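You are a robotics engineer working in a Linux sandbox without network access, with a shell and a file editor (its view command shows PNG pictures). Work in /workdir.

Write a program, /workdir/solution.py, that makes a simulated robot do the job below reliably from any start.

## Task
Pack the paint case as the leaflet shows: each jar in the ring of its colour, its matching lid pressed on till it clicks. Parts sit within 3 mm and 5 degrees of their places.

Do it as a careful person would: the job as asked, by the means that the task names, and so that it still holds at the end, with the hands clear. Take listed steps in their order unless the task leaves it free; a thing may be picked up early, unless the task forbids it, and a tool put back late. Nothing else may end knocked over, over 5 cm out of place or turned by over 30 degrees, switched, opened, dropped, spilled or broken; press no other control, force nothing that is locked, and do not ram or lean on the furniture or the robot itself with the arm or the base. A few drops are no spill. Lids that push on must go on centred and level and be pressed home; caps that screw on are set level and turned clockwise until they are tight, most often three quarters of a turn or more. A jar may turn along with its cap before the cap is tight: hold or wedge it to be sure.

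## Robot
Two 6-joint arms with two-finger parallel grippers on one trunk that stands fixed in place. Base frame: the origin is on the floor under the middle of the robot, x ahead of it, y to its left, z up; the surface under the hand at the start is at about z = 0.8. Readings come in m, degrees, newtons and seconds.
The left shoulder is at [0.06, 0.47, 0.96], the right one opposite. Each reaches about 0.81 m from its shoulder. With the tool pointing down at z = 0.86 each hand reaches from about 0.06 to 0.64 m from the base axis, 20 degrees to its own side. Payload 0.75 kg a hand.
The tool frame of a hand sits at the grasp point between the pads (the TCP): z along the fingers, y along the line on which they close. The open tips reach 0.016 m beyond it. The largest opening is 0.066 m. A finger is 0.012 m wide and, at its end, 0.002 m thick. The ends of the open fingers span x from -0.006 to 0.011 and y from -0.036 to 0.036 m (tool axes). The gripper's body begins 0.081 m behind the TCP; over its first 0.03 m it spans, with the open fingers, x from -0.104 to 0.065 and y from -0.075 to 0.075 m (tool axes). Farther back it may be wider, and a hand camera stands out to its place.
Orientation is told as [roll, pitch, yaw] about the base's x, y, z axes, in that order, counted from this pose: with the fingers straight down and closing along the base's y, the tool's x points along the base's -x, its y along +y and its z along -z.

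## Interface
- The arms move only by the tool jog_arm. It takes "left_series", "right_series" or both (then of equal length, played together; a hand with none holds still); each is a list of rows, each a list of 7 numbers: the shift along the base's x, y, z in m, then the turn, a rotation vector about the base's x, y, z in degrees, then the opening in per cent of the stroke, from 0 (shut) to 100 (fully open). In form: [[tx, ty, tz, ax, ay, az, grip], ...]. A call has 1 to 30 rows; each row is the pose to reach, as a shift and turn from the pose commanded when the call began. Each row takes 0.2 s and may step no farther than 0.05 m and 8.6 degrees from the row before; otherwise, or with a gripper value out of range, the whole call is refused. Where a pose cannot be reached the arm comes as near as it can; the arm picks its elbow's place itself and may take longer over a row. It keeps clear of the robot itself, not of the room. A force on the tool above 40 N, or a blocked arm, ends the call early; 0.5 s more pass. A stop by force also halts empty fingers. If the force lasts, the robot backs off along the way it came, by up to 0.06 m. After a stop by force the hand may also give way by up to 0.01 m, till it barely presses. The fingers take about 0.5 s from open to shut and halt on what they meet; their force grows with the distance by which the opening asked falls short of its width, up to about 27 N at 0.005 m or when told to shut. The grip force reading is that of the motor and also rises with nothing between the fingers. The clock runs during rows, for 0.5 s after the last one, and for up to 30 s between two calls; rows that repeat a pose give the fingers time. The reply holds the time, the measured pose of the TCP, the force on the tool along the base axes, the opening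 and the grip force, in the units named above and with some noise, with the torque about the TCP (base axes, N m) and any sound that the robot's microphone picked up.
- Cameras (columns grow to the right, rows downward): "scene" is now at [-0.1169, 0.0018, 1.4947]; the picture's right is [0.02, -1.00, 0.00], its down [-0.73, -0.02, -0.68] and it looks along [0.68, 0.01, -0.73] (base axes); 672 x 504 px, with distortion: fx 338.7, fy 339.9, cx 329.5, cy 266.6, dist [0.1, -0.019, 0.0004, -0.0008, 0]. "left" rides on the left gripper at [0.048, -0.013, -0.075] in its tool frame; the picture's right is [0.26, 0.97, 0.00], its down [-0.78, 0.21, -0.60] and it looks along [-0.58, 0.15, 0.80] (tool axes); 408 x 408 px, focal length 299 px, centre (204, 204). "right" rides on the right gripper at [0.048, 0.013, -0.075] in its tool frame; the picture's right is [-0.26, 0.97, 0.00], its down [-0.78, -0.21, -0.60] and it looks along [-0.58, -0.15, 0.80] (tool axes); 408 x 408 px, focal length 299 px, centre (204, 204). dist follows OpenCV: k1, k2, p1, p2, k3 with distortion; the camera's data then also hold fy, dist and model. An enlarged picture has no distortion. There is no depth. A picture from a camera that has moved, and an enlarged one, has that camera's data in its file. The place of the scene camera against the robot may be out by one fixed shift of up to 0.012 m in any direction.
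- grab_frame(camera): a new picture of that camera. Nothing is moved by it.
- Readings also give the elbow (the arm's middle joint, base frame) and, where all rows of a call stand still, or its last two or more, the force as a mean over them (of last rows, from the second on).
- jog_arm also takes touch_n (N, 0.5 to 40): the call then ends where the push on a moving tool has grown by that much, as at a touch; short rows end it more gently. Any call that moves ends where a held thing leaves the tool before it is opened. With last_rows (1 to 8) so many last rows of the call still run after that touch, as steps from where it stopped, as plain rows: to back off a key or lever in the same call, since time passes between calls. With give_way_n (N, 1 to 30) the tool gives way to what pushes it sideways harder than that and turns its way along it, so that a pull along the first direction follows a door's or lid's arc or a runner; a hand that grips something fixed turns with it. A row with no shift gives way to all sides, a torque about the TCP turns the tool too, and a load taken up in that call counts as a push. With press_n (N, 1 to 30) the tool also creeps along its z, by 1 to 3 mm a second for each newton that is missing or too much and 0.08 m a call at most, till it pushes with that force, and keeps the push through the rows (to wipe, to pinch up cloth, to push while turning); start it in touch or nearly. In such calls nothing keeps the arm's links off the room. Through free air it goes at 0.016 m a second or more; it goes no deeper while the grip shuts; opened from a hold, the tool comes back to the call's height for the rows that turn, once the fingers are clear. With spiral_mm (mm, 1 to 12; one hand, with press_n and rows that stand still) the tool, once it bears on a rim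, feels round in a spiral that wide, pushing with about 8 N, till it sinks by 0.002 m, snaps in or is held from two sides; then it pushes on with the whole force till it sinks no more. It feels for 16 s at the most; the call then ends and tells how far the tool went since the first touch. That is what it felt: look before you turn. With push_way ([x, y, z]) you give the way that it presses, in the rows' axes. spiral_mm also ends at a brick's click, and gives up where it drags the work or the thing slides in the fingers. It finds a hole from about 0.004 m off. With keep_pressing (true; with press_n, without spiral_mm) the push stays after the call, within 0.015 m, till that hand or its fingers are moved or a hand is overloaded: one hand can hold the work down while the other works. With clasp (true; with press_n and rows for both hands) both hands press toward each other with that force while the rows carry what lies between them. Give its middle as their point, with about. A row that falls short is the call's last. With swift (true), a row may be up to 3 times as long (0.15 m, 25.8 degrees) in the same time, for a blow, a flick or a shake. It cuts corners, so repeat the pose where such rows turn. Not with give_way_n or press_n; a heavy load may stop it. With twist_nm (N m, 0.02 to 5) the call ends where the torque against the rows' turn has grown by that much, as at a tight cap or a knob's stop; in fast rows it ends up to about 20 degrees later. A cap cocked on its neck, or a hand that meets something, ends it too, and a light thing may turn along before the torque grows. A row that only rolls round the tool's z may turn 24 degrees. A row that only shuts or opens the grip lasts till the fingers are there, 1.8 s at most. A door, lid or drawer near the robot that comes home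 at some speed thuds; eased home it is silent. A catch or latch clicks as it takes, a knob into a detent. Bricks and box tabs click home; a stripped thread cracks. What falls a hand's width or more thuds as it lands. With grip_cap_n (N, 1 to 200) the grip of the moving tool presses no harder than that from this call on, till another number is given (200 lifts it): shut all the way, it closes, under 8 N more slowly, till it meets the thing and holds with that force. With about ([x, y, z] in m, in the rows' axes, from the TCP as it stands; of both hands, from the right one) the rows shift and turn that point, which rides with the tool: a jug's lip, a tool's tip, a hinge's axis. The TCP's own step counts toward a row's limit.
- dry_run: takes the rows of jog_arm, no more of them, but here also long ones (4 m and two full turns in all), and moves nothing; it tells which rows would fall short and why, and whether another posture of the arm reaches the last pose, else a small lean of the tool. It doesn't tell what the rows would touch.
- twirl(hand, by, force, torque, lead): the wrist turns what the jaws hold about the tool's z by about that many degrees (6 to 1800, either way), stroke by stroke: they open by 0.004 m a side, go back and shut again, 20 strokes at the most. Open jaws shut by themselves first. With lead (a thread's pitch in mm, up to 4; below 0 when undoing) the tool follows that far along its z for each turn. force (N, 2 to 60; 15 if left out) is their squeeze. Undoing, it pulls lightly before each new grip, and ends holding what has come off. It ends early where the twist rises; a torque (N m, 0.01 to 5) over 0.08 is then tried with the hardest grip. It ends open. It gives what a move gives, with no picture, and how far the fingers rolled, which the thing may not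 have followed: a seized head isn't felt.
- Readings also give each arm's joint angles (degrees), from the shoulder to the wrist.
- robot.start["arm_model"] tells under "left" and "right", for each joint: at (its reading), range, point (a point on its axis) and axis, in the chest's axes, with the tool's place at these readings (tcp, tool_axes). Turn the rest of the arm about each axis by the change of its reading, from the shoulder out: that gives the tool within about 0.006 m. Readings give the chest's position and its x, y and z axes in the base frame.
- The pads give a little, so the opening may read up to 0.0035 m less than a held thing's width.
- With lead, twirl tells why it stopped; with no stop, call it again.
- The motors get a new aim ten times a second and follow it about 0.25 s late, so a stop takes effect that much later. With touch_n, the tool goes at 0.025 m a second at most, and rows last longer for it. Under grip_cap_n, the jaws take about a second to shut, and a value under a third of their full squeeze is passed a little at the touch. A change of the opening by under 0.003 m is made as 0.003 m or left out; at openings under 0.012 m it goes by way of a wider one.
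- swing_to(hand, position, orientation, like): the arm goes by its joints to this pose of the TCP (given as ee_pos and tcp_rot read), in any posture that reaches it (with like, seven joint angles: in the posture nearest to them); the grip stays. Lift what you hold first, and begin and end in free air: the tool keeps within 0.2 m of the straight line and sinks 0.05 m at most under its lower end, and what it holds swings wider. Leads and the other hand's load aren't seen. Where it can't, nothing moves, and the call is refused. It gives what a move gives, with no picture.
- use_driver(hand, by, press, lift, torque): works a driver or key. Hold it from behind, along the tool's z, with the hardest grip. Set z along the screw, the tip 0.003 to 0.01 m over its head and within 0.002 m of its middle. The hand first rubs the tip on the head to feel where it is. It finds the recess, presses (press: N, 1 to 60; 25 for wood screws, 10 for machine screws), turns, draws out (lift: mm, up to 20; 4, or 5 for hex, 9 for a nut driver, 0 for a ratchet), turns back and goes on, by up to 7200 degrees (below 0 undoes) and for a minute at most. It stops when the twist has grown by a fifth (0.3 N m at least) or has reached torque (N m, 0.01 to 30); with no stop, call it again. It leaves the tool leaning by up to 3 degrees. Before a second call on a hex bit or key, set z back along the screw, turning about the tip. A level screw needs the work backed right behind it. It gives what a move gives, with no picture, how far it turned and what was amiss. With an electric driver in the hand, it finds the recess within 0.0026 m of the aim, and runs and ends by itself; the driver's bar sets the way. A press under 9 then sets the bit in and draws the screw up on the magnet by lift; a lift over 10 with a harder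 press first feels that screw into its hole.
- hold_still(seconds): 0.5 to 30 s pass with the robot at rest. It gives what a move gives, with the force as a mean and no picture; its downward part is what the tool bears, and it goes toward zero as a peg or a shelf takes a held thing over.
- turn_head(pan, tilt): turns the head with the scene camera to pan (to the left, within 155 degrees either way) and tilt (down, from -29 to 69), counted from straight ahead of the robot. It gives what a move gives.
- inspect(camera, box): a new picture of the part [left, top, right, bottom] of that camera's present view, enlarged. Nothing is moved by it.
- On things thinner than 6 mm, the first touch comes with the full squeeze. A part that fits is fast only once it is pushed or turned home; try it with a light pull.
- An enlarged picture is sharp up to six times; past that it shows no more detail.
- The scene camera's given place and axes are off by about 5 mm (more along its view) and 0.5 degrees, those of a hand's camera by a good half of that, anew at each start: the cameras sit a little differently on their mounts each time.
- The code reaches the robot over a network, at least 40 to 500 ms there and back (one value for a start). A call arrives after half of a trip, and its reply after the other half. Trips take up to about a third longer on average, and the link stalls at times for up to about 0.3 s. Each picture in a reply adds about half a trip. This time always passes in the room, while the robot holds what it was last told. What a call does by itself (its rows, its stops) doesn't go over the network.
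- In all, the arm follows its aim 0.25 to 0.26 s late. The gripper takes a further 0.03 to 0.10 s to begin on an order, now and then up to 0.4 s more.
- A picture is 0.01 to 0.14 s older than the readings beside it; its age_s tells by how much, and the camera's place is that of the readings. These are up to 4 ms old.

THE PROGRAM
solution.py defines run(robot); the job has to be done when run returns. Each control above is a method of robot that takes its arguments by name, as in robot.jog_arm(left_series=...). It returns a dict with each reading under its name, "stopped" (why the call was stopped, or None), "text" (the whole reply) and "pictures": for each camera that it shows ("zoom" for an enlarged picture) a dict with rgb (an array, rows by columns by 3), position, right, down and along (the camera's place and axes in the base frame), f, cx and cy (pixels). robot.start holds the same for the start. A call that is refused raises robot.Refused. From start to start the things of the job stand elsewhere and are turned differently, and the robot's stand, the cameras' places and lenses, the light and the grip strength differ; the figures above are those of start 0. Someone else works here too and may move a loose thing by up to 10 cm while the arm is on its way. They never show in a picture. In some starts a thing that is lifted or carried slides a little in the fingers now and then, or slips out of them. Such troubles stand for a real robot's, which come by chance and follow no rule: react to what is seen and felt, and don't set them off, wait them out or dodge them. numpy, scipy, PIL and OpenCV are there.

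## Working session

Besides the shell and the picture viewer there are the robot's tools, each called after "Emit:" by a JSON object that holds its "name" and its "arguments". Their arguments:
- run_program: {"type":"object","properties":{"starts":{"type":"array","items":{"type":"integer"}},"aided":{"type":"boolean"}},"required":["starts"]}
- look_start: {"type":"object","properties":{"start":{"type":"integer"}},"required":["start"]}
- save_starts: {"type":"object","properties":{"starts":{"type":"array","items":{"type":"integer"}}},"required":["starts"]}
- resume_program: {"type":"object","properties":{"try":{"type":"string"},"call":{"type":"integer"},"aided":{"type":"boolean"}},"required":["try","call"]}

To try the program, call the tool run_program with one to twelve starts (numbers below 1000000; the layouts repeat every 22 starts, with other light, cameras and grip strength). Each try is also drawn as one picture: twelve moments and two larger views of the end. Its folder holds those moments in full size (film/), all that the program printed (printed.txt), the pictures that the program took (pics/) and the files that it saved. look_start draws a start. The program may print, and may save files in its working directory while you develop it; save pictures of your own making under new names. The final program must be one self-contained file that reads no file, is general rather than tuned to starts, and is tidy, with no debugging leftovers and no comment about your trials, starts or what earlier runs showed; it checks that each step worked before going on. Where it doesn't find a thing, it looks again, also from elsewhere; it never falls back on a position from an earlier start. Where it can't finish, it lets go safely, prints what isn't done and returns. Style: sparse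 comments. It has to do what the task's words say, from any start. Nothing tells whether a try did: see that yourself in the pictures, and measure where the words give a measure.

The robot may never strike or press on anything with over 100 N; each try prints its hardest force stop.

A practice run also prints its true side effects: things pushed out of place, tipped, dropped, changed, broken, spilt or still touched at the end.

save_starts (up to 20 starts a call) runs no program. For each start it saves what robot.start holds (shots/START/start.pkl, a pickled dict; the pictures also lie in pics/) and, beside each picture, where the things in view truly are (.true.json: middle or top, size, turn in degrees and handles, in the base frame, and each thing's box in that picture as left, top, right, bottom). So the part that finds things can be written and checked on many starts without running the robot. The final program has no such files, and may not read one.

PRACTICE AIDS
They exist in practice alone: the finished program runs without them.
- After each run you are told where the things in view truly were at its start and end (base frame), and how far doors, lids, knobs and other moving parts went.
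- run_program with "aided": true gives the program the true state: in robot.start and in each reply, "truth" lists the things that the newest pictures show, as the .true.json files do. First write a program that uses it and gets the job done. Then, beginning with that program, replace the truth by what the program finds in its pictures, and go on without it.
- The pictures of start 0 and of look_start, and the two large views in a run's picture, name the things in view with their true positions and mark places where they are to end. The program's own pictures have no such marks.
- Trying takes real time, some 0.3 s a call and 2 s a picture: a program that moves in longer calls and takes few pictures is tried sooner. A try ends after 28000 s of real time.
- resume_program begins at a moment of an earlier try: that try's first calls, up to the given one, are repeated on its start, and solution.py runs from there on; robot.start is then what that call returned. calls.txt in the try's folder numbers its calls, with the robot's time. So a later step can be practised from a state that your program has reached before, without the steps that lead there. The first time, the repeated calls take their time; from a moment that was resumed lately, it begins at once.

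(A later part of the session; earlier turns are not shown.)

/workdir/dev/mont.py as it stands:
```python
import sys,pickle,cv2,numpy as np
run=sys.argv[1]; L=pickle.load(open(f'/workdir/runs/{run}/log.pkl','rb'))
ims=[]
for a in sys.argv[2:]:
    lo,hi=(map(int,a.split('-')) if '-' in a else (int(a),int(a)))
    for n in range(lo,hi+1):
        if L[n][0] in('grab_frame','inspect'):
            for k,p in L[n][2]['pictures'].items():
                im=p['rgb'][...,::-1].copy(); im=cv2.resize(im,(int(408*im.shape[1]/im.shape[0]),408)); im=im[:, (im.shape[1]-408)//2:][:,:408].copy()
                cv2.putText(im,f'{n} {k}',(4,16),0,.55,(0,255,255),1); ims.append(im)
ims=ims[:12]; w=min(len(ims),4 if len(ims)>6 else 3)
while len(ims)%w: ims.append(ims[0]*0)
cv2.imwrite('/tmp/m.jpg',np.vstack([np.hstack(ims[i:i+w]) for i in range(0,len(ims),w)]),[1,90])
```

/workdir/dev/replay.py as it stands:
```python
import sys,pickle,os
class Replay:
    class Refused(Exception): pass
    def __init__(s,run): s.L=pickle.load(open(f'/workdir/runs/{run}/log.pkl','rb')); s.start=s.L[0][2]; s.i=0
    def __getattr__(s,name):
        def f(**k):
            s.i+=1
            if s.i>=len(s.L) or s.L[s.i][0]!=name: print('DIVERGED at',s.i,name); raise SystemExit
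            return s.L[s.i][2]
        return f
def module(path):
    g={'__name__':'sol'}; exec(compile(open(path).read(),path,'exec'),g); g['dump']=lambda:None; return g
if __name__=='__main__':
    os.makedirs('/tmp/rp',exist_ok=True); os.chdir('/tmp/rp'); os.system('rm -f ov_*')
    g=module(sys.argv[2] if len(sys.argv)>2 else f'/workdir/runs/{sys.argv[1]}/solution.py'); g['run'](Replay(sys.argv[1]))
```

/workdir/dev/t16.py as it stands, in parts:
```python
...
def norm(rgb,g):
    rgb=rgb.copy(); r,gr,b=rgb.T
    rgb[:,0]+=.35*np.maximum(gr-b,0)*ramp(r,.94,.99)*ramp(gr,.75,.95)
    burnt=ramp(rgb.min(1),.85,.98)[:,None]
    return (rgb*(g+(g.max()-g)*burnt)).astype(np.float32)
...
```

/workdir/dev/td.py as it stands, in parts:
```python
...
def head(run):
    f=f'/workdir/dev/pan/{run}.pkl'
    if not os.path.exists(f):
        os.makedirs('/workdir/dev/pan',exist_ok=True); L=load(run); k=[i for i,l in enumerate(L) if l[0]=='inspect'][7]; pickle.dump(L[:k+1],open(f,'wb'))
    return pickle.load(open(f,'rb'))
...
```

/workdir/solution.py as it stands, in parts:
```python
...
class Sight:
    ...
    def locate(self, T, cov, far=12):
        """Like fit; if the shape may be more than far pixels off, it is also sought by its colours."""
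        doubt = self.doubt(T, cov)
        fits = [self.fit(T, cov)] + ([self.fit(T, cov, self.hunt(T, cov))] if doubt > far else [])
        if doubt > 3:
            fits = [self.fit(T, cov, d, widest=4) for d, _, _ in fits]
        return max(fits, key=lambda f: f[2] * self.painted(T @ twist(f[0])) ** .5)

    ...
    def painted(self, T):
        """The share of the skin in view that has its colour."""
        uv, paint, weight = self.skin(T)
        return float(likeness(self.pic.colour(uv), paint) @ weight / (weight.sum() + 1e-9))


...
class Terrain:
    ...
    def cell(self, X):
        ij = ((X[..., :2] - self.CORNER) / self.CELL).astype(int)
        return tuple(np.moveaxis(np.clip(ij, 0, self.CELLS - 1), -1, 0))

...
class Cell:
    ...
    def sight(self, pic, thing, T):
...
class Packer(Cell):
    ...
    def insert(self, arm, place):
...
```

```bash
cd /workdir; sed -n 1,300p src/j_job.py
```

```text
# ---------------------------------------------------------------- the job

STEPS = [['pale divider'], ['dark divider'], ['muller'], ['bottle'], ['cup'], ['soap'],
         [c + ' jar' for c in RINGS], [c + ' lid' for c in RINGS]]
LID_SEAT = 37
# Heights above its place at which a part can catch on the way down, in mm.
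CATCHES = {'pale divider': [RIM - FLOOR], 'dark divider': [40, RIM - FLOOR, 20], 'tool': [40],
           'jar': [INSERT - FLOOR], 'lid': [46 - LID_SEAT]}


class Lost(Trouble):
    """A thing is not where it was believed to be."""


class Aim:
    """Where to try next to get a thing in, given where it has caught so far."""
    GRID = np.mgrid[-16:17, -16:17].reshape(2, -1).T * .25 * MM

    def __init__(self, place, play):
        self.place, self.play, self.drift = place, play, np.zeros(2)
        away = np.hypot(*self.GRID.T) / MM
        self.odds = np.exp(-away ** 2) + .15 * np.exp(-(away / 2.5) ** 2)

    def at(self, height):
        return shifted(self.place(), np.r_[self.GRID[self.odds.argmax()] - self.drift, height])

    def missed(self, B):
        miss = (B - self.place())[:2, 3]
        self.drift = np.clip(self.drift + .3 * (miss - self.GRID[self.odds.argmax()]), -MM, MM)
        self.odds = self.odds * (1 - .8 * np.exp(-((self.GRID - miss) ** 2).sum(1) / self.play ** 2))


class Packer(Cell):
    def __init__(self, robot):
        super().__init__(robot)
        self.route, self.origin, self.outlook, self.leeway = None, None, 0, 1.9 * MM
        self.mishaps = Trouble, robot.Refused

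    def jar_of(self, thing):
        return [self.things[thing.name.replace('lid', 'jar')]] if thing.kind == 'lid' else []

    def mate(self, thing):
        """The part in the case that a thing has to fit onto, if any."""
        mates = [self.things['pale divider']] if thing.name == 'dark divider' else self.jar_of(thing)
        return [t for t in mates if t.holder is self.case]

    def goal(self, thing):
        """Where a thing belongs. It goes by its mate, once that stands in the case."""
        word = thing.name.split()[0]
        xy = (CROSSING, 0) if thing.kind == 'divider' else BAYS.get(word) or RINGS[word]
        place = np.r_[xy, FLOOR + LID_SEAT * (thing.kind == 'lid')] * MM
        for mate in self.mate(thing):
            off = carry(mate.value, UP * mate.shape.hi[2] * .9)[:2] - place[:2]
            share, most = (1, 1.2 * MM) if thing.kind == 'lid' else (.7, .6 * MM)
            place[:2] += np.clip(share * off, -most, most)
        return self.case.pose @ pose(rz(np.pi / 2 * (word == 'dark')), place)

    def misfit(self, thing):
        """How far a thing is from its place: sideways, upward and in angle."""
        E = inv(self.goal(thing)) @ thing.pose
        shift = carry(E, thing.shape.middle) - thing.shape.middle
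        yaw = wrap(heading(E[:, 0]) * thing.turns) / max(thing.turns, 1)
        return np.hypot(*shift[:2]), shift[2], np.hypot(tilt(E), yaw)

    def placed(self, thing):
        if not thing.known or thing.holder in self.arms:
            return False
        aside, above, askew = self.misfit(thing)
        if thing.kind == 'lid':
            return aside < 3 * MM and above < 6 * MM and askew < 9 * DEG
        return (aside < (self.leeway if thing.kind == 'tool' else 2.6 * MM)
                and above < (3 if thing.kind == 'divider' else 5) * MM and askew < 4.5 * DEG)

    def done(self, thing):
        if thing.kind == 'lid':
            return thing.fast and thing.known and self.misfit(thing)[0] < 8 * MM
        return thing.fast or self.placed(thing)

    def snap(self, lid, clicked):
        for thing in [lid] + self.jar_of(lid):
            thing.fast = clicked

    # ------------------------------------------------------------ looking

    def begin(self):
        for arm in self.arms:
            self.calibrate(self.picture([self.robot.start['pictures'][arm.name]], arm))
            self.park(arm)
        for tilt_down in (50, 56, 44):
            self.aim_head(0, tilt_down)
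            self.survey()
            if self.find_case():
                break
        else:
            raise Trouble('the case was not found')
        self.balance(self.map)
        self.draw_map(self.map.shots)
        self.take_stock(anew=False)
        for arm in self.arms:
            self.get_bearings(arm)
        for thing in self.things.values():
            if thing.grips and (not thing.known or self.doubtful(thing)):
                self.attempt(self.seek, thing)

    def aim_head(self, pan, tilt_down):
        self.robot.turn_head(pan=pan, tilt=tilt_down)
        self.overview = self.robot.grab_frame(camera='scene')['pictures']['scene']
        self.head.reset(camera_pose(self.overview), spread(8 * MM, .4 * DEG))

    def get_bearings(self, arm):
        """Learns the errors of an arm from views of the case."""
        sightings = 0
        for yaw in (15, 65, 40, -10, 90):
            point = carry(self.case.pose, np.array([-40 + 20 * arm.side, 0, INSERT]) * MM)
            pic = self.view(arm, point, arm.side * yaw * DEG)
            sightings += bool(self.observe(pic, self.case)[0])
            if sightings == 2:
                self.balance(pic)
                return self.park(arm)
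        raise Trouble(f'the {arm.name} camera does not show the case')

    def lose(self, thing):
        """Forgets where a thing is; if it was near its place, it may well be in it."""
        near = gap(thing.pose, self.goal(thing))[0] < .08
        thing.forget()
        thing.hints = [self.goal(thing)] * int(near)

    def doubtful(self, thing):
        return not thing.checked and (not thing.upright or thing.last is not None)

    def seek(self, thing):
        """Looks for a thing with the hands' cameras: where it seems to be, where it was, and along the table."""
        if thing.known:
            thing.hints, thing.holder, thing.known = [thing.pose] + thing.hints, None, False
        stray, spots = self.straying(thing), []
        along = [self.case.pose @ pose(None, (u, v, 0)) for u in (-.27, .25, -.42, .38, 0) for v in (-.06, .07)]
        likely = [B[:2, 3] for B in thing.hints] + ([] if thing.last is None else [thing.last])
        for xy in likely + [B[:2, 3] for B in sorted(along, key=stray)]:
            if all(np.linalg.norm(xy - other) > 50 * MM for other in spots):
                spots.append(xy)
        for xy in spots[:1] + spots:
            arm = self.arms[int(xy[1] < 0)]
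            self.park(self.other(arm))
            self.outlook = (self.outlook + 50) % 110
            if self.search(self.view(arm, np.r_[xy, TABLE + .02], arm.side * (self.outlook - 30) * DEG), thing):
                return
        thing.refuted += [B[:2, 3] for B in thing.hints[:1]]
        raise Lost(f'the {thing.name} was not found')

    def look(self, arm, thing, scene=True):
        """Checks the case and a thing in or over it, with the hand's camera and from above."""
        things = [self.case] + [mate for mate in self.mate(thing) if thing.holder is arm] + [thing]
        self.case.loosen([.2 * MM, .2 * MM, 0], [0, 0, .05 * DEG])
        if thing.holder is arm:
            thing.fade(1, self.slip(thing) * .1 ** 2)
        verdicts = [self.observe(self.hand_picture(arm), *things)]
        if scene or not all(verdicts[0]):
            verdicts.append(self.observe(self.scene_picture(thing.pose[:3, 3], .11), *things))
        if not any(v[0] for v in verdicts):
            raise Lost('the case is not where it was')
        if not any(v[-1] for v in verdicts):
            if thing.holder is not arm:
                self.lose(thing)
            raise Lost(f'the {thing.name} is not to be seen')

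    # ------------------------------------------------------------ taking

    def plan(self, thing):
        terrain = self.terrain(thing, *self.jar_of(thing))
        stops = [(self.goal(thing), 0)]
        route = Route(self.arms, thing, stops, terrain)
        held = thing.holder in self.arms
        if (route.next_stop(thing.holder) if held else route.start())[0] > RELAY + 1:
            if not held:
                self.survey()
            spots = self.spare_spots(thing, terrain, tilt(thing.pose) > 40 * DEG)
            route = Route(self.arms, thing, stops + spots, terrain)
        return route

    def spare_spots(self, thing, terrain, lying):
        """Poses on free wood in which a thing can be set down for a while, each with its cost."""
        if thing.kind == 'divider':
            return []
        reach = thing.shape.hi[0] + (12 if lying else 8) * MM
        u, v = np.mgrid[-.5:.51:.02, -.135:.1:.015].reshape(2, -1)
        outside = (abs(u) > .17 + reach) | (abs(v) > .085 + reach)
        rim = reach * np.array([rz(a)[0] for a in np.arange(12) * np.pi / 6])
        free = [(self.roughness(X[:2], reach + 6 * MM) + 2 * (terrain.far[terrain.cell(X + rim)] > 0).mean(), X[:2])
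                for X in carry(self.case.pose, np.c_[u, v, 0 * u][outside])
                if not terrain.wide[terrain.cell(X + rim)].any()]
        spots = []
        for rough, xy in sorted(free, key=lambda f: f[0]):
            if rough < 1 and all(np.linalg.norm(xy - other) > 45 * MM for _, other in spots):
                spots.append((rough, xy))
        turns = [rz(heading(self.case.pose[:, 0]) + k * np.pi / 6) for k in range(3 if thing.turns else 1)]
        turns += [rz(k * np.pi / 4) @ ry(np.pi / 2) for k in range(8 * lying)]
        return [(resting(thing.shape, R, xy, TABLE), RELAY + rough) for rough, xy in spots[:30] for R in turns]

    def sight_for_grasp(self, arm, thing, number):
        """Sees a thing with the hand's camera and gives the tool's pose for a grasp of it."""
        pic = self.hand_picture(arm)
        near = [t for t in self.known(thing) if t.grips and not t.holder and gap(t.pose, thing.pose)[0] < .075]
        thing.fade(1, self.slip(thing) * .2 ** 2)
        if not self.observe(pic, thing, *near)[0]:
            thing.shunned.append(arm.pose)
            thing.forget(refuted=not thing.checked)
            raise Lost(f'the {thing.name} is not where it was')
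        if thing.upright:
            pivot = pose(None, thing.shape.middle * (1.8 if thing.kind == 'divider' else 1))
            thing.value = thing.value @ pivot @ pose(aligning(UP, thing.pose[2, :3])) @ inv(pivot)
        costs, tools = rate(arm, thing, thing.pose, TAKE, self.terrain(thing, *self.jar_of(thing)))
        turns = np.array([gap(T, arm.pose)[1] for T in tools[number]])
        spin = np.argmin(costs[number] + 3 * turns)
        if costs[number, spin] > NEVER or turns[spin] > 45 * DEG:
            raise Trouble(f'the {thing.name} has to be taken in another way')
        return tools[number, spin]

    def fetch(self, thing):
        self.route = self.plan(thing)
        cost, arm, number = self.route.start()
        grasp = thing.grips[number]
        note(self, 'fetch', thing, arm, cost, grasp)
        if cost > 2 * CROWDED and not thing.checked:
            return self.seek(thing)
        if cost > BLOCKED:
            thing.forget(refuted=True)
            raise Lost(f'the {thing.name} is out of reach')
        self.park(self.other(arm))
        costs, tools = rate(arm, thing, thing.pose, TAKE, self.route.terrain)
        arm.grip = min(grasp.width + 2 * TAKE, OPEN)
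        self.hover(arm, backed(tools[number, costs[number].argmin()], 60 * MM))
        arm.straight(backed(self.sight_for_grasp(arm, thing, number), 28 * MM))
        T = self.sight_for_grasp(arm, thing, number)
        for short in (18, 6):
            arm.straight(backed(T, short * MM), 5 * MM)
        arm.straight(T, 2 * MM, free=False)
        note(self, 'grasp', thing, arm, T)
        arm.squeeze(grasp.width - 10 * MM)
        if abs(arm.width + 1.2 * MM - grasp.width) > 3 * MM:
            arm.squeeze(grasp.width + 2 * TAKE)
            thing.shunned.append(T)
            thing.loosen(3 * MM, 5 * DEG)
            raise Trouble(f'the fingers did not close well on the {thing.name}')
        self.origin = T @ inv(grasp.tool)
        overhung = not thing.holder and self.route.terrain.far[self.route.terrain.cell(T[:3, 3])] > TABLE + .098
        thing.put(self.origin, spread(1 * MM, 1.2 * DEG), arm)
        arm.load, arm.hold, thing.handled, thing.fast = thing, arm.width, True, False
        arm.anchor(arm.slack)
        arm.straight(raised(backed(arm.pose, 30 * MM), 15 * MM) if overhung else raised(arm.pose, 45 * MM), 5 * MM)
        self.check_hold(arm)
        thing.fade(1, self.slip(thing) * .3 ** 2)
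        self.observe(self.hand_picture(arm), thing)

    def check_hold(self, arm):
        thing = arm.load
        if arm.width < arm.hold - min(6 * MM, arm.hold * .6):
            arm.load = None
            self.lose(thing)
            raise Lost(f'the {thing.name} has slipped from the fingers')

    # ------------------------------------------------------------ putting

    def deliver(self, arm):
        thing = arm.load
        cost, stop, spin = self.route.next_stop(arm)
        if cost > NEVER or stop == 0 and cost > RELAY + 2:
            self.route = self.plan(thing)
            cost, stop, spin = self.route.next_stop(arm)
        note(self, 'deliver', thing, arm, cost, stop)
        if cost > NEVER:
            self.set_down(arm, self.origin)
            raise Trouble(f'the {thing.name} has to be taken in another way')
        if stop == 0:
            self.insert(arm, lambda: self.goal(thing) @ spin)
        else:
            self.set_down(arm, self.route.stops[stop][0] @ spin)

    def carry_to(self, arm, B, step=2.5 * MM, free=False):
        """Moves the held thing straight to a pose; returns how far above that it stays."""
        arm.straight(B @ inv(arm.load.value), step, free)
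        self.check_hold(arm)
        return arm.load.pose[2, 3] - B[2, 3]

    def arrive(self, arm, B):
        arm.follow(arm.run_up(B @ inv(arm.load.value), -UP, 8 * MM))
        self.check_hold(arm)

    def set_down(self, arm, B, doubt=BOARD + 4 * MM):
        thing = arm.load
        self.travel(arm, raised(B, doubt + 18 * MM) @ inv(thing.value))
        self.check_hold(arm)
        self.observe(self.hand_picture(arm), self.case, thing)
        self.observe(self.scene_picture(thing.pose[:3, 3], .11), thing)
        self.arrive(arm, raised(B, doubt + 3 * MM))
        self.sink(arm, lambda: B, doubt)
        self.release(arm, None)
        if not self.observe(self.hand_picture(arm), thing)[0]:
            thing.forget()
```

```bash
cd /workdir; sed -n 301,570p src/j_job.py
```

```text
            thing.hints = [B]
            raise Lost(f'the {thing.name} has not stayed where it was set down')

    def insert(self, arm, place):
        thing = arm.load
        aim = Aim(place, (.9 if thing.kind == 'divider' else 1.3) * MM)
        catches = np.array(CATCHES.get(thing.name) or CATCHES[thing.kind]) * MM
        self.travel(arm, aim.at(catches[0] + 14 * MM) @ inv(thing.value))
        self.check_hold(arm)
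        self.look(arm, thing)
        arm.clicked = False
        for attempt in range(12):
            self.arrive(arm, aim.at(catches[0] + 4 * MM))
            if thing.kind == 'divider' or attempt % 2 == 0:
                self.look(arm, thing)
            if self.enter(arm, aim, catches):
                break
            self.carry_to(arm, raised(thing.pose, catches[0] + 6 * MM - self.misfit(thing)[1]), 4 * MM)
        else:
            thing.shunned.append(arm.pose)
            raise Trouble(f'the {thing.name} does not go in')
        if thing.kind == 'lid':
            self.press(arm, 11, lambda: self.misfit(thing)[1])
        elif thing.kind == 'tool':
            self.centre(arm, place)
        else:
            self.sink(arm, place)
        self.release(arm, self.case)
        if thing.kind == 'lid':
            thing.put(raised(place(), 1.5 * MM), spread([.7 * MM, .7 * MM, 1.5 * MM], 2 * DEG), self.case)
            self.snap(thing, arm.clicked)
        elif thing.kind == 'tool':
            B = thing.pose
            standing = pose(aligning(B[:3, 2], UP) @ B[:3, :3], np.r_[B[:2, 3], place()[2, 3]])
            thing.put(standing, spread([1.3 * MM, 1.3 * MM, .3 * MM], [.3 * DEG, .3 * DEG, 1.5 * DEG]), self.case)
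        self.look(arm, thing, scene=False)
        note(self, 'placed', thing, arm)

    def enter(self, arm, aim, catches):
        """Lowers the held thing gently past each edge on which it can catch; tells if it got by them all."""
        thing = arm.load
        self.arrive(arm, aim.at(catches[0] + 3 * MM))
        note(self, 'ready', thing, arm)
        for number, catch in enumerate(catches):
            # The dark divider's last catch is the notch; a miss there says nothing about the grooves.
            aim, tries = (copy.copy(aim), 6) if number == 2 else (aim, 1)
            for again in range(tries):
                if again or self.misfit(thing)[1] > catch + 7 * MM:
                    self.carry_to(arm, aim.at(catch + 3 * MM), free=True)
                stuck = self.carry_to(arm, aim.at(catch - 3.5 * MM)) > 2 * MM
                note(self, 'peck', thing, arm, catch, stuck)
                if not stuck or arm.clicked:
                    break
                aim.missed(thing.pose)
            else:
                return False
            if thing.kind == 'divider' and catch < 30 * MM:
                thing.fade(1, self.slip(thing) * .2 ** 2)
                self.look(arm, thing)
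                ends = carry(thing.pose, np.outer([-1, 1], [thing.shape.hi[0], 0, 0]))[:, 2]
                note(self, 'ends', thing, arm, ends - aim.at(catch)[2, 3])
                if ends.max() > aim.at(catch)[2, 3] - 1 * MM:
                    return False
        return True

    def sink(self, arm, place, doubt=4 * MM):
        """Lowers the held thing until it stands on ground that is no more than doubt above its place."""
        thing = arm.load
        target = height = thing.pose[2, 3] - place()[2, 3]
        while True:
            target = max(target - 14 * MM, doubt - MM) if target > doubt + MM else target - 3 * MM
            lag, before = self.carry_to(arm, raised(place(), target)), height
            height = target + lag
            borne = lag > 1.2 * MM and (height < 1.5 * MM or before - height < .8 * MM)
            if height < doubt and borne or height < -5 * MM:
                break
            if lag > 10 * MM:
                raise Trouble(f'the {thing.name} is caught on the way down')
            if thing.kind == 'tool' and height > doubt + 3 * MM and before - height > 3 * MM:
                arm.anchor(arm.slack)
                target = height
        note(self, 'sunk', thing, arm)

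    def centre(self, arm, place):
        """Sets a tool down until it stands in the middle of its compartment."""
        thing, drift = arm.load, np.zeros(3)
        for tolerance in np.array([1, 1.1, 1.2, 1.4, 1.6, np.inf]) * MM:
            self.sink(arm, lambda: shifted(place(), -drift))
            if self.misfit(thing)[0] < tolerance:
                return
            drift[:2] += .4 * (thing.pose - place())[:2, 3]
            for height in (5, 4):
                self.carry_to(arm, shifted(raised(place(), height * MM), -drift), free=True)

    def press(self, arm, most, above):
        """Pushes a lid straight down, harder and harder until it clicks, and eases off again."""
        start, lead, relaxed = arm.pose, np.zeros(6), arm.give(1)
        for force in range(3, most + 1, 4):
            if arm.clicked or above() < -3.5 * MM:
                break
            upright = arm.solve(raised(start, arm.pose[2, 3] - start[2, 3]))[0]
            lead += .6 * (upright - arm.q)
            aim = upright + lead + arm.give(force)
            reply = arm.jog([(arm.aim + aim) / 2, aim])
            note(self, 'press', arm.load, arm, force, above(), start, reply)
            if reply['stopped']:
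                return
        aim = arm.q + relaxed
        arm.jog([arm.aim + (aim - arm.aim) * k / 3 for k in (1, 2, 3)])
        arm.slack = relaxed

    def press_home(self, lid):
        """Presses a lid that lies on its jar with the shut fingertips."""
        top = carry(lid.pose, UP * lid.shape.hi[2])
        turns = [pointing(yaw, lean) for yaw in np.arange(24) * np.pi / 12 for lean in np.arange(5) * 11 * DEG]
        tools = np.array([pose(R, top - R @ FINGERTIP) for R in turns])
        terrain = self.terrain(lid, *self.jar_of(lid))
        costs = np.array([ease(arm, tools, 0, terrain, TABLE) for arm in self.arms]) + reluctance(lid, tools)
        a, k = np.unravel_index(costs.argmin(), costs.shape)
        arm, R = self.arms[a], turns[k]
        self.park(self.other(arm))
        arm.grip = 0
        self.hover(arm, raised(tools[k], 25 * MM))
        self.look(arm, lid)
        T = pose(R, carry(lid.pose, UP * lid.shape.hi[2]) - R @ FINGERTIP)
        for _ in range(2):
            arm.follow(arm.run_up(raised(T, 5 * MM), -UP, 8 * MM))
        arm.clicked = False
        arm.straight(raised(T, -1 * MM), 2 * MM, free=False)
        self.press(arm, 39, lambda: arm.pose[2, 3] - T[2, 3] + 4 * MM)
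        arm.straight(raised(arm.pose, 30 * MM), 6 * MM)
        self.snap(lid, arm.clicked)
        lid.loosen(1 * MM, 2 * DEG)
        self.look(arm, lid)
        note(self, 'pressed', lid, arm)
        if not lid.fast:
            lid.shunned.append(T)
            raise Trouble(f'the {lid.name} has not clicked')

    def release(self, arm, holder):
        thing = arm.load
        thing.put(thing.pose, spread(1 * MM, 1.5 * DEG), holder)
        arm.load, thing.checked = None, True
        arm.squeeze(arm.width + 2 * LET_GO + 1.5 * MM)
        arm.anchor(arm.slack)
        arm.straight(raised(backed(arm.pose, 20 * MM), 30 * MM), 6 * MM)

    # ------------------------------------------------------------ the whole

    def attempt(self, step, *arguments):
        """Takes a step. If it goes wrong, gets the hands clear, looks at the table if need be, and gives False."""
        try:
            step(*arguments)
            return True
        except self.mishaps as trouble:
            print(trouble)
            lost = isinstance(trouble, Lost)
        for arm in self.arms:
            try:
                if arm.pose[2, 3] < TABLE + .12:
                    arm.anchor(0 * arm.slack)
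                    arm.straight(raised(arm.pose, 50 * MM), 6 * MM)
                if arm.load:
                    self.check_hold(arm)
            except self.mishaps:
                lost = True
        try:
            if lost:
                self.take_stock()
        except self.mishaps as trouble:
            print(trouble)
        return False

    def advance(self, thing):
        if not self.case.known:
            self.take_stock()
        elif thing.holder in self.arms:
            self.deliver(thing.holder)
        elif not thing.known or self.doubtful(thing):
            self.seek(thing)
        elif self.placed(thing):
            self.press_home(thing)
        else:
            self.fetch(thing)

    def pack(self, thing):
        troubles = 0
        for _ in range(24):
            if self.done(thing) or troubles > 6:
                break
            troubles += (not self.attempt(self.advance, thing)) * (1 if thing.known else 2)
        for doubt in (12, 45, 90):
            if thing.holder in self.arms:
                self.attempt(self.set_down, thing.holder, self.origin, doubt * MM)

    def easiest(self, things):
        """Of things that may go in any order: one with room around it, far places first."""
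        def rank(thing):
            if not thing.known:
                return 2, 0
            route = Route(self.arms, thing, [(self.goal(thing), 0)], self.terrain(thing, *self.jar_of(thing)))
            picks = min(rate(arm, thing, thing.pose, TAKE, route.terrain)[0].min() for arm in self.arms)
            return int(picks > CROWDED or tilt(thing.pose) > 40 * DEG), -route.held.min()
        return min(things, key=rank) if len(things) > 1 else things[0]

    def pack_all(self):
        for step in STEPS:
            things = [self.things[name] for name in step]
            things = [t for t in things if all(self.done(jar) for jar in self.jar_of(t))]
            while things := [t for t in things if not self.done(t)]:
                thing = self.easiest(things)
                self.pack(thing)
                things.remove(thing)
                if thing.kind == 'divider':
                    thing.fast = self.done(thing)
                if thing.holder in self.arms or thing.kind == 'divider' and not thing.fast:
                    return
            if step == ['soap']:
                self.attempt(self.review)
                for thing in self.things.values():
                    if thing.kind == 'tool' and thing.holder is self.case:
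                        self.pack(thing)
                self.leeway = 2.7 * MM

    def review(self):
        """Looks over all that is in the case, from above and with a hand's camera."""
        for arm in self.arms:
            self.park(arm)
        packed = [t for t in self.known() if t.holder is self.case and (t.kind == 'lid' or not t.fast)]
        for thing in packed:
            thing.loosen([.6 * MM, .6 * MM, .3 * MM], [.4 * DEG, .4 * DEG, .6 * DEG])
        self.case.loosen([1 * MM, 1 * MM, 0], [0, 0, .3 * DEG])
        verdicts = [self.observe(self.scene_picture(raised(self.case.pose, .03)[:3, 3], .19), self.case, *packed)]
        for arm, u in zip(self.arms, (-62, CROSSING)):
            point = carry(self.case.pose, np.array([u, 0, RIM]) * MM)
            if any(gap(t.pose, pose(None, point))[0] < .08 for t in packed):
                verdicts.append(self.observe(self.view(arm, point, arm.side * 30 * DEG), self.case, *packed))
                self.park(arm)
        for thing, *seen in list(zip([self.case] + packed, *verdicts))[1:]:
            note(self, 'review', thing, self.arms[0])
            if False in seen and True not in seen:
                self.lose(thing)

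    def undone(self):
        return [name for step in STEPS for name in step if not self.done(self.things[name])]

    def work(self):
        self.begin()
        for _ in range(3):
            self.pack_all()
            if any(arm.load for arm in self.arms):
                break
            self.attempt(self.review)
            if not self.undone():
                break


def run(robot):
    packer = Packer(robot)
    for step in [packer.work] + [functools.partial(packer.park, arm) for arm in packer.arms]:
        try:
            step()
        except packer.mishaps as trouble:
            print(trouble)
    print('Not done: ' + ', '.join(packer.undone()) if packer.undone() else 'The case is packed.')
```

```bash
cd /workdir; grep -n "" runs/027_start324/log.txt | sed -n '/\[443\]/,/\[557\]/p' | cut -c1-200 | head -70; python3 dev/mont.py 027_start324 452-480
```

```text
126:[443] fetch red jar left cost 5.5 lean 48 pinch [ 0.  0. 27.] tilt 49 stops 136 t=947 clock=719
127:  [450] grasp red jar [-0.43  0.2  -0.13 -0.08 -0.03  0.37] lean 22 z 0.8123
128:  [453] deliver red jar cost 2.6 stop 0 w 35.0 
129:  [461] ready red jar [-1.37  0.6  18.9  -0.21  0.12  0.  ] lean 51
130:  [462] peck red jar 16 STUCK [ 0.49  1.52 15.06  0.46 -0.01  0.  ]
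131:  [465] ready red jar [-1.93 -0.49 16.54 -0.01  0.28  0.  ] lean 51
132:  [466] peck red jar 16 STUCK [ 0.07 -0.4  15.02  0.28 -0.29  0.  ]
133:  [471] ready red jar [-0.27 -1.45 17.43  0.19 -0.11  0.  ] lean 52
134:  [472] peck red jar 16 STUCK [-0.06 -0.25 14.72  0.21  0.02  0.  ]
135:  [475] ready red jar [-0.85  0.48 19.2   0.05 -0.2   0.  ] lean 52
136:  [476] peck red jar 16 STUCK [-0.89  0.91 14.92  0.13 -0.28  0.  ]
137:  [481] ready red jar [ 2.04 -0.77 17.65  0.13 -0.14  0.  ] lean 52
138:  [482] peck red jar 16 STUCK [ 1.66 -0.15 15.1   0.36  0.01  0.  ]
139:  [485] ready red jar [-1.69 -2.49 18.08 -0.15  0.11  0.  ] lean 51
140:  [486] peck red jar 16 STUCK [-0.81 -0.75 14.84  0.1  -0.13  0.  ]
141:  [491] ready red jar [-1.08  0.91 15.67 -0.    0.31  0.  ] lean 51
142:  [492] peck red jar 16 STUCK [ 1.24  1.55 14.98  0.31 -0.13  0.  ]
143:  [495] ready red jar [-0.31 -1.83 20.   -0.06 -0.38  0.  ] lean 52
144:  [496] peck red jar 16 STUCK [ 1.84 -0.15 15.    0.34 -0.32  0.  ]
145:  [501] ready red jar [-1.77 -3.59 17.   -0.07  0.    0.  ] lean 52
146:  [502] peck red jar 16 STUCK [-0.26 -2.38 14.7   0.27 -0.32  0.  ]
147:  [505] ready red jar [-4.03 -1.16 16.15 -0.25  0.25  0.  ] lean 51
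148:  [506] peck red jar 16 STUCK [-1.72  0.58 14.6   0.24 -0.36  0.  ]
149:  [511] ready red jar [ 0.36 -1.03 18.2  -0.02 -0.33  0.  ] lean 52
150:  [512] peck red jar 16 STUCK [ 1.06 -0.9  15.02  0.07 -0.34  0.  ]
151:  [515] ready red jar [-4.41 -2.17 15.74  0.23  0.08  0.  ] lean 52
152:  [516] peck red jar 16 STUCK [-1.56 -2.   14.93  0.17 -0.23  0.  ]
153:the red jar does not go in
154:  [518] deliver red jar cost 5.2 stop 37 w 34.6 [ 0.   -0.    1.    0.44  0.25  0.8 ]
155:  [526] sunk red jar [-335.27   59.98    0.72    0.07   -0.3     0.  ] true@526 [-334.68   61.1    -1.  ] tilt 0
156:[529] fetch red jar left cost 0.8 lean 24 pinch [ 0.  0. 27.] tilt 0 stops 1 t=1093 clock=862
157:  [536] grasp red jar [ 1.32 -0.6   1.37 -0.15 -0.4   0.05] lean 24 z 0.8094
158:  [539] deliver red jar cost 0.3 stop 0 w 34.6 
159:  [546] ready red jar [-0.05 -1.59 16.83 -0.46  0.11  0.  ] lean 24
160:  [547] peck red jar 16 STUCK [ 0.69  0.21 14.64  0.15 -0.24  0.  ]
161:  [550] ready red jar [ 0.46 -1.42 19.23 -0.07 -0.03  0.  ] lean 24
162:  [551] peck red jar 16 ok [-1.03 -1.49 13.03 -0.08 -0.04  0.  ]
163:  [554] sunk red jar [-0.03 -0.64  0.63  0.07 -0.31  0.  ] true@554 [ 0.44 -0.06 -0.  ] tilt 0
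164:  [557] placed red jar [-0.5  -0.68  1.17 -0.04  0.62  0.  ] true@557 [ 1.44 -0.04 -0.  ] tilt 0
```

View /tmp/m.jpg

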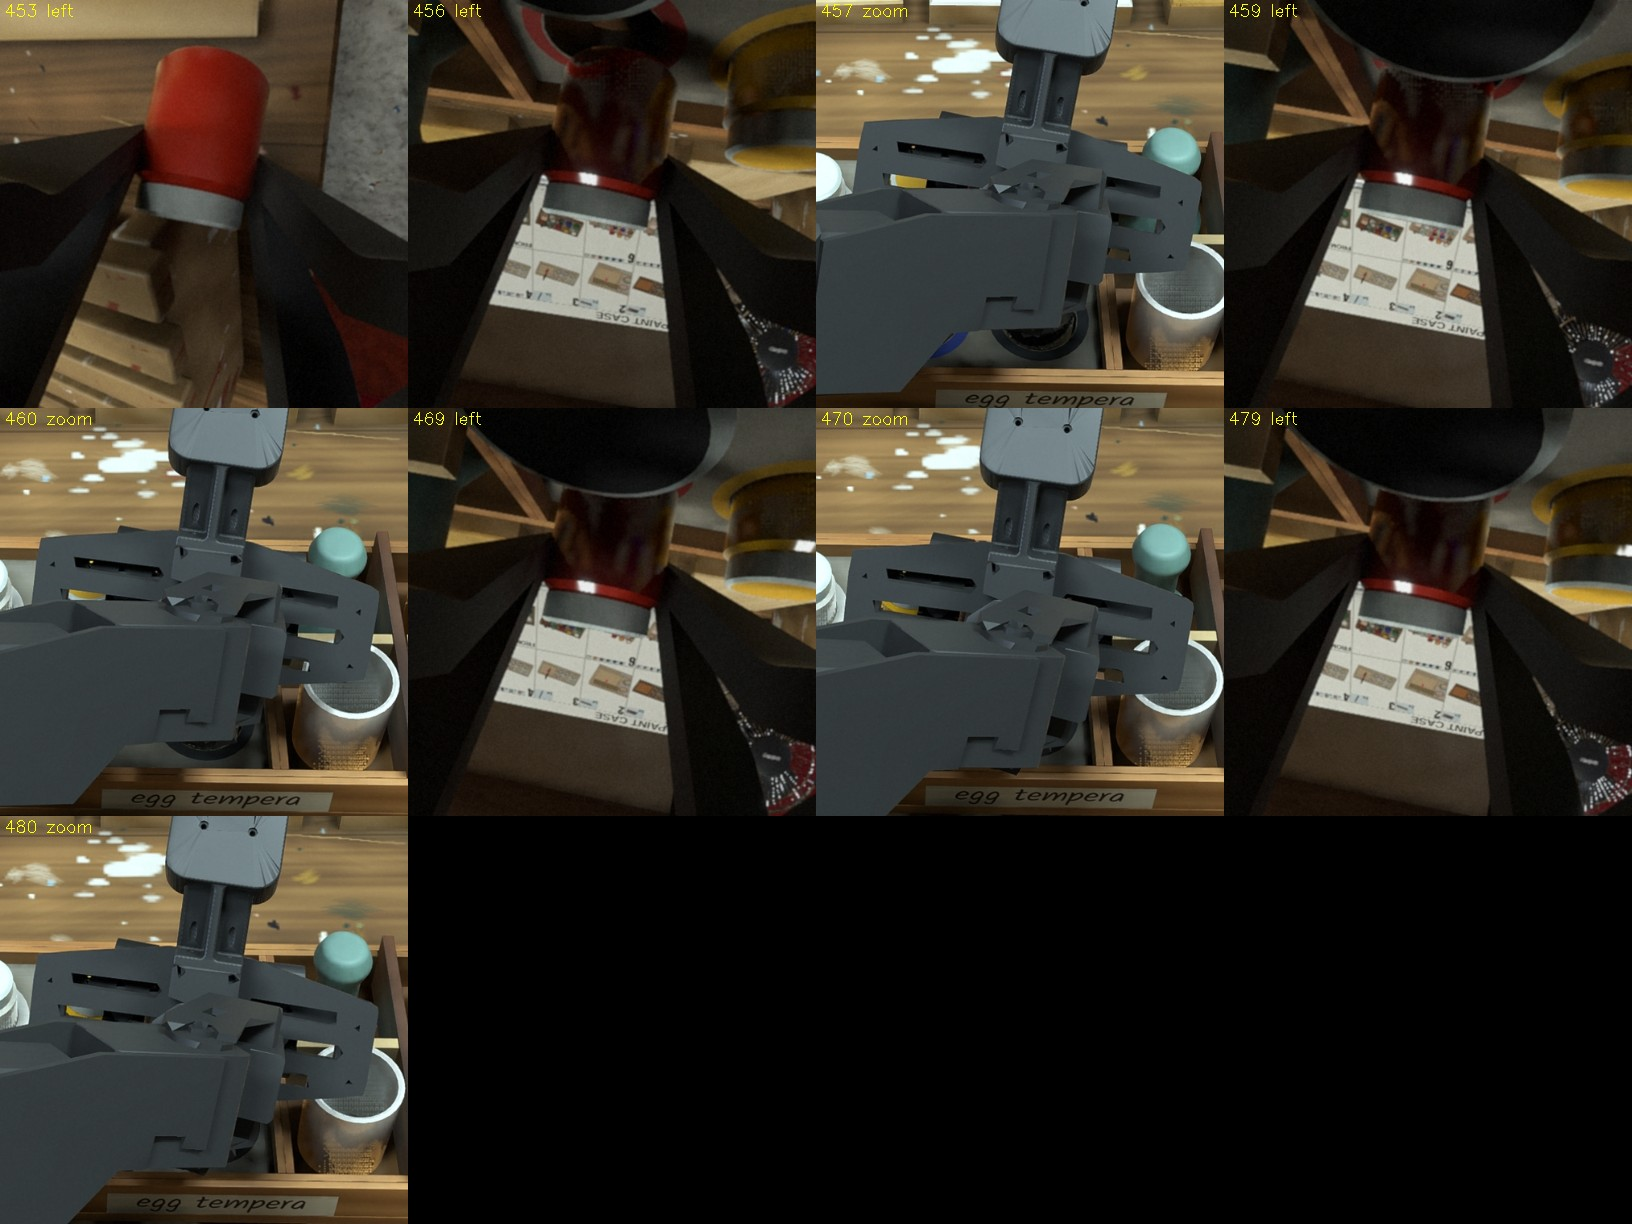

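```bash
cd /workdir; cat dev/at.py; cat dev/hook.py; cat dev/ed.py
```

```text
"""replay a run with its own program up to call N and give the packer:  g,P=at(run,N)"""
import sys,os,pickle
from replay import Replay,module
class Stop(BaseException): pass
def at(run,n,src=None,quiet=True,save=0):
    os.makedirs('/tmp/rp',exist_ok=True); os.chdir('/tmp/rp')
    g=module(src or f'/workdir/runs/{run}/solution.py'); g['SAVE'][0]=save
    if quiet: g['print']=lambda *a:None
    R=Replay(run); box={}
    class Cut(Replay):
        def __init__(s): s.__dict__.update(R.__dict__)
        def __getattr__(s,name):
            f=Replay.__getattr__(s,name)
            def h(**k):
                if s.i>=n: raise Stop
                return f(**k)
            return h
    init=g['Packer'].__init__
    def new(s,robot): box['P']=s; init(s,robot)
    g['Packer'].__init__=new
    try: g['run'](Cut())
    except Stop: pass
    return g,box['P']


# ---- dev hook
import pickle, time
np.set_printoptions(precision=2, suppress=True, linewidth=170)
LOG = open('log.stream', 'wb')
import builtins
TXT = open('log.txt', 'w'); SHORT = []
def print(*a):
    line = ' '.join(map(str, a)); TXT.write(line + '\n'); TXT.flush()
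    if __name__ == 'sol': builtins.print(line)
    elif line[0] not in ' [': builtins.print(line[:110])
class Logged:
    def __init__(s, robot):
        s.robot = robot; s.start = robot.start; s.Refused = robot.Refused; s.n = 0; s.truth = {}; s.clock = 0
        s.keep('start', {}, s.start)
    def keep(s, name, k, r):
        (__name__ == 'sol' or pickle.dump((name, k, r), LOG)); s.clock = r.get('clock', s.clock)
        for t in r.get('truth', []):
            n = t['name']
            for w in (' pigment', 'teal stone ', 'brown binder ', 'white mixing ', 'pink brush ', 'beech paint '): n = n.replace(w, '')
            s.truth[n.replace('jar lid', 'lid')] = dict(t, call=s.n)
    def __getattr__(s, name):
        def f(**k):
            r = getattr(s.robot, name)(**k); s.n += 1; s.keep(name, k, r); return r
        return f
def dump(): LOG.flush()
VERB = [1]; SAVE = [0]
def trace(cell, pic, thing, sight, T, d, S, share, there):
    R = cell.robot; T2 = T @ twist(d)
    if VERB[0] > 1 or (VERB[0] and not there):
        print(f'   [{R.n}] {pic.arm.name if pic.arm else "scene"} {thing.name} share {share:.2f} paint {sight.painted(T2):.2f} d', d[:3] * 1e3, d[3:] / DEG, f'mah {np.sqrt(d @ np.linalg.solve(S, d)):.1f}', '' if there else 'LOST', '' if there or not len(sight.skin(T2)[0]) else np.percentile(pic.colour(sight.skin(T2)[0]), [20, 50, 80], axis=0).T.ravel())
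    if SAVE[0]:
        k = 2 if pic.arm else 1
        if not hasattr(pic, 'dbg'): pic.dbg = cv2.resize((np.clip(pic.rgb, 0, 1) ** .7 * 255).astype('u1'), None, fx=k, fy=k, interpolation=cv2.INTER_CUBIC)[..., ::-1].copy(); pic.n = R.n
        for u in sight.outline(T2, 1500)[1]: cv2.circle(pic.dbg, tuple(((u * k - .5) * 16).astype(int)), 11, (255, 255, 0) if there else (0, 0, 255), -1, cv2.LINE_AA, 4)
        cv2.imwrite(f'ov_{pic.n:04d}.jpg', pic.dbg)
def err(A, B):
    "A relative to B: world shift mm, world turn deg"
    return np.r_[(A[:3, 3] - B[:3, 3]) * 1e3, rotvec(A[:3, :3] @ B[:3, :3].T) / DEG]
def true_pose(R, name):
    t = R.truth[name]; return pose(rz(t['yaw'] * DEG), [*t['centre'][:2], t['foot_top_z'][0]])
def trace_search(cell, thing, found, pic):
    f = sorted([(round(float(m), 2), round(tilt(B) / DEG), tuple((B[:2, 3] * 1e3).round().astype(int).tolist())) for m, B in found], reverse=True)
    if not f or f[0][0] < .5 or cell.robot.n > 20: print('  search', pic.arm.name[0] if pic.arm else 's', thing.name, f[:3])
def true_off(cell, thing):
    "true middle of the thing in the case frame, from its goal"
    R = cell.robot
    if thing.name not in R.truth or 'case' not in R.truth: return ''
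    t = R.truth[thing.name]; C = true_pose(R, 'case'); G = inv(cell.case.pose) @ cell.goal(thing)
    return f"true@{t['call']} {(carry(inv(C), np.array(t['centre'])) - carry(G, thing.shape.middle)) * 1e3} tilt {t['tilt']}"
def note(cell, what, thing, arm, *a):
    n = cell.robot.n
    def off():
        G = cell.goal(thing); E = inv(cell.case.pose[:, :] ) @ thing.pose; G = inv(cell.case.pose) @ G; e = err(E, G)
        e[3:5] = np.cross(UP, E[:3, 2])[:2] / DEG; e[5] = wrap((heading(E[:, 0]) - heading(G[:, 0])) * thing.turns) / max(thing.turns, 1) / DEG
        return e
    lean = np.arccos(-arm.pose[2, 2].clip(-1, 1)) / DEG
    if what == 'fetch': s = f'{arm.name} cost {a[0]:.1f} lean {np.arccos(-a[1].tool[2, 2]) / DEG:.0f} pinch {carry(a[1].tool, PINCH) * 1e3} tilt {tilt(thing.pose) / DEG:.0f} stops {len(cell.route.stops)} t={time.time() - T0:.0f} clock={cell.robot.clock:.0f}'
    elif what == 'grasp': s = f'{err(arm.pose, a[0])} lean {lean:.0f} z {thing.pose[2, 3]:.4f}'
    elif what == 'deliver': s = f'cost {a[0]:.1f} stop {a[1]} w {arm.width * 1e3:.1f} ' + (str(cell.route.stops[a[1]][0][:3, 2:].T.ravel()) if a[1] else '')
    elif what == 'press': s = f'F {a[0]} above {a[1] * 1e3:.1f} drift {err(arm.pose, a[2])} read {a[3][arm.name + "_wrist_force"]} {arm.clicked} {a[3]["stopped"] or ""}'
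    elif what == 'ends': s = f'{a[0] * 1e3} {off()}'
    elif what == 'peck': s = f'{a[0] * 1e3:.0f} {"STUCK" if a[1] else "ok"} {off()}'
    elif what == 'ready': s = f'{off()} lean {lean:.0f}'
    else: s = f'{off()} {true_off(cell, thing)}'
    print(('' if what == 'fetch' else '  ') + f'[{n}] {what} {thing.name if thing else ""} {s}')
T0 = time.time(); _run = run
def run(robot):
    R = Logged(robot)
    try: _run(R)
def sub(path,a,b):
    path=path if '/' in path else __import__('glob').glob(f'/workdir/src/{path}_*.py')[0]
    s=open(path).read(); assert s.count(a)>=1,(path,a); open(path,'w').write(s.replace(a,b))
def cut(path,a,b,new=''):
    "replace from a up to (not including) b"
    path=path if '/' in path else __import__('glob').glob(f'/workdir/src/{path}_*.py')[0]
    s=open(path).read(); i=s.index(a); j=s.index(b,i+1) if b else len(s); open(path,'w').write(s[:i]+new+s[j:])
```

```bash
cd /workdir/dev; cat > /tmp/shade.py <<'EOF'
import sys,copy,numpy as np,cv2
sys.path.insert(0,'/workdir/dev')
import at as A
from replay import module, Replay
run=sys.argv[1]; n=int(sys.argv[2])
import os
os.makedirs('/tmp/rp',exist_ok=True); os.chdir('/tmp/rp')
g=module(f'/workdir/runs/{run}/solution.py')
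P0=print
g['print']=lambda *a:None
def trace(cell,pic,thing,sight,T,d,S,share,there):
    if share>.6 or thing.kind in('mill','rack'): return
    out=[]
    for gain in (1.6,2.2):
        p=copy.copy(pic); p.rgb=np.minimum(pic.rgb*gain,1.15).astype(np.float32); p.coarse=cv2.cvtColor(p.rgb[::2,::2].copy(),cv2.COLOR_RGB2HSV)
        s=g['Sight'](p,thing.shape,sight.up,sight.screens)
        d2,_,sh=s.locate(T,S); out.append(f'{sh:.2f} p{s.painted(T@g["twist"](d2)):.2f} dd {np.linalg.norm((d2-d)[:3])*1e3:.1f}')
    P0(cell.robot.n,pic.arm.name if pic.arm else 'scene',thing.name,'held' if thing.holder in cell.arms else '',f'{share:.2f} p{sight.painted(T@g["twist"](d)):.2f}',there,out,flush=True)
g['trace']=trace
R=Replay(run)
try: g['run'](R)
except BaseException as e: P0(repr(e))
EOF
time python3 /tmp/shade.py 027_start324 700 2>&1 | tail -120
```

```text
32 right pale divider  0.34 p0.68 True ['0.43 p0.78 dd 1.3', '0.44 p0.75 dd 0.1']
32 right dark divider  0.31 p0.42 True ['0.17 p0.25 dd 9.9', '0.20 p0.02 dd 0.1']
34 right pale divider  0.49 p0.70 True ['0.32 p0.82 dd 4.5', '0.36 p0.80 dd 8.7']
34 right dark divider  0.47 p0.50 True ['0.30 p0.35 dd 11.6', '0.30 p0.24 dd 11.5']
59 right dark divider  0.33 p0.31 True ['0.29 p0.01 dd 0.0', '0.28 p0.00 dd 0.1']
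61 right dark divider  0.29 p0.31 False ['0.23 p0.00 dd 0.4', '0.22 p0.00 dd 0.4']
71 scene green lid  0.60 p0.92 True ['0.60 p0.92 dd 0.0', '0.61 p0.92 dd 1.6']
109 right bottle  0.13 p0.00 False ['0.15 p0.00 dd 0.1', '0.16 p0.00 dd 0.2']
301 left white jar  0.04 p0.02 False ['0.04 p0.01 dd 1.7', '0.08 p0.60 dd 2.3']
317 left white jar  0.41 p0.45 True ['0.46 p0.89 dd 0.0', '0.47 p0.96 dd 0.2']
323 left white jar held 0.29 p0.52 False ['0.32 p0.70 dd 0.0', '0.29 p0.77 dd 0.3']
326 left white jar held 0.23 p0.12 False ['0.32 p0.32 dd 0.1', '0.31 p0.58 dd 2.6']
327 scene white jar held 0.24 p0.25 False ['0.30 p0.30 dd 0.9', '0.30 p0.35 dd 2.1']
337 scene green lid  0.60 p0.92 True ['0.60 p0.92 dd 0.0', '0.60 p0.92 dd 1.5']
337 scene white lid  0.60 p0.96 True ['0.59 p0.97 dd 0.2', '0.57 p0.97 dd 1.2']
340 left white jar held 0.23 p0.08 False ['0.31 p0.24 dd 0.1', '0.35 p0.40 dd 0.0']
341 scene white jar held 0.52 p0.36 True ['0.52 p0.43 dd 0.2', '0.52 p0.43 dd 0.1']
343 left white jar held 0.25 p0.78 False ['0.28 p0.89 dd 1.5', '0.20 p0.96 dd 1.4']
356 left white jar held 0.40 p0.99 True ['0.24 p1.00 dd 0.8', '0.18 p1.00 dd 0.8']
357 scene white jar held 0.37 p0.97 True ['0.39 p0.97 dd 1.4', '0.36 p0.99 dd 0.4']
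359 left white jar held 0.39 p1.00 True ['0.28 p1.00 dd 1.6', '0.24 p1.00 dd 1.6']
360 scene white jar held 0.58 p0.99 True ['0.54 p1.00 dd 0.2', '0.58 p1.00 dd 4.3']
369 left white jar held 0.44 p0.77 True ['0.53 p0.97 dd 0.2', '0.46 p0.98 dd 2.5']
453 left red jar held 0.57 p0.90 True ['0.60 p0.93 dd 0.0', '0.59 p0.90 dd 0.1']
456 left red jar held 0.52 p0.52 True ['0.54 p0.64 dd 0.1', '0.47 p0.65 dd 0.2']
521 left case  0.55 p0.65 True ['0.42 p0.11 dd 4.1', '0.40 p0.05 dd 4.2']
521 left red jar held 0.45 p0.55 True ['0.52 p0.63 dd 0.0', '0.56 p0.67 dd 0.2']
559 left yellow lid  0.58 p0.96 True ['0.54 p0.96 dd 0.6', '0.46 p0.33 dd 0.9']
607 left white lid held 0.53 p0.54 True ['0.55 p0.67 dd 0.0', '0.54 p0.74 dd 0.1']
610 left white lid held 0.46 p0.29 True ['0.53 p0.62 dd 0.0', '0.59 p0.81 dd 0.0']
611 scene white lid held 0.42 p0.00 False ['0.76 p0.55 dd 0.0', '0.77 p0.61 dd 0.0']
613 left white lid held 0.46 p0.26 False ['0.48 p0.48 dd 0.0', '0.51 p0.61 dd 0.0']
614 scene white jar  0.41 p0.15 False ['0.70 p0.67 dd 0.0', '0.84 p0.93 dd 0.0']
614 scene white lid held 0.36 p0.00 False ['0.78 p0.67 dd 0.1', '0.78 p0.85 dd 0.1']
627 left white lid held 0.46 p0.27 False ['0.48 p0.46 dd 0.0', '0.48 p0.55 dd 0.0']
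628 scene white jar  0.36 p0.11 False ['0.71 p0.63 dd 0.0', '0.83 p0.89 dd 0.1']
628 scene white lid held 0.41 p0.00 False ['0.81 p0.75 dd 0.0', '0.84 p0.92 dd 0.0']
638 scene green lid  0.59 p0.92 True ['0.59 p0.92 dd 0.0', '0.59 p0.92 dd 1.1']
641 left white lid held 0.47 p0.27 False ['0.48 p0.46 dd 0.0', '0.49 p0.57 dd 0.0']
642 scene white jar  0.45 p0.17 False ['0.79 p0.72 dd 0.0', '0.86 p0.92 dd 0.0']
642 scene white lid held 0.39 p0.00 False ['0.84 p0.72 dd 0.0', '0.87 p0.91 dd 0.0']
652 scene green lid  0.59 p0.92 True ['0.59 p0.92 dd 0.0', '0.59 p0.92 dd 1.0']
655 left white lid held 0.48 p0.31 True ['0.51 p0.50 dd 0.0', '0.52 p0.58 dd 0.0']
656 scene white jar  0.59 p0.26 True ['0.89 p0.77 dd 0.0', '0.96 p0.95 dd 0.0']
656 scene white lid held 0.43 p0.00 False ['0.81 p0.76 dd 0.1', '0.82 p0.91 dd 0.0']
658 left white lid held 0.49 p0.30 True ['0.50 p0.48 dd 0.0', '0.53 p0.62 dd 0.1']
659 scene white jar  0.42 p0.18 False ['0.80 p0.72 dd 0.1', '0.90 p0.92 dd 0.1']
659 scene white lid held 0.39 p0.00 False ['0.86 p0.70 dd 0.0', '0.84 p0.81 dd 0.0']
670 left white lid  0.56 p1.00 True ['0.49 p1.00 dd 0.2', '0.37 p1.00 dd 0.7']
685 left blue lid  0.59 p0.78 True ['0.59 p0.78 dd 0.0', '0.61 p0.77 dd 0.6']
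698 left red jar  0.59 p0.62 True ['0.70 p0.78 dd 0.1', '0.70 p0.80 dd 0.1']
728 left green lid  0.60 p0.97 True ['0.61 p0.97 dd 0.0', '0.61 p0.97 dd 0.2']
804 left black lid held 0.54 p0.35 True ['0.49 p0.33 dd 0.0', '0.45 p0.32 dd 0.1']
real	2m22.706s
user	2m39.835s
sys	0m1.231s
```

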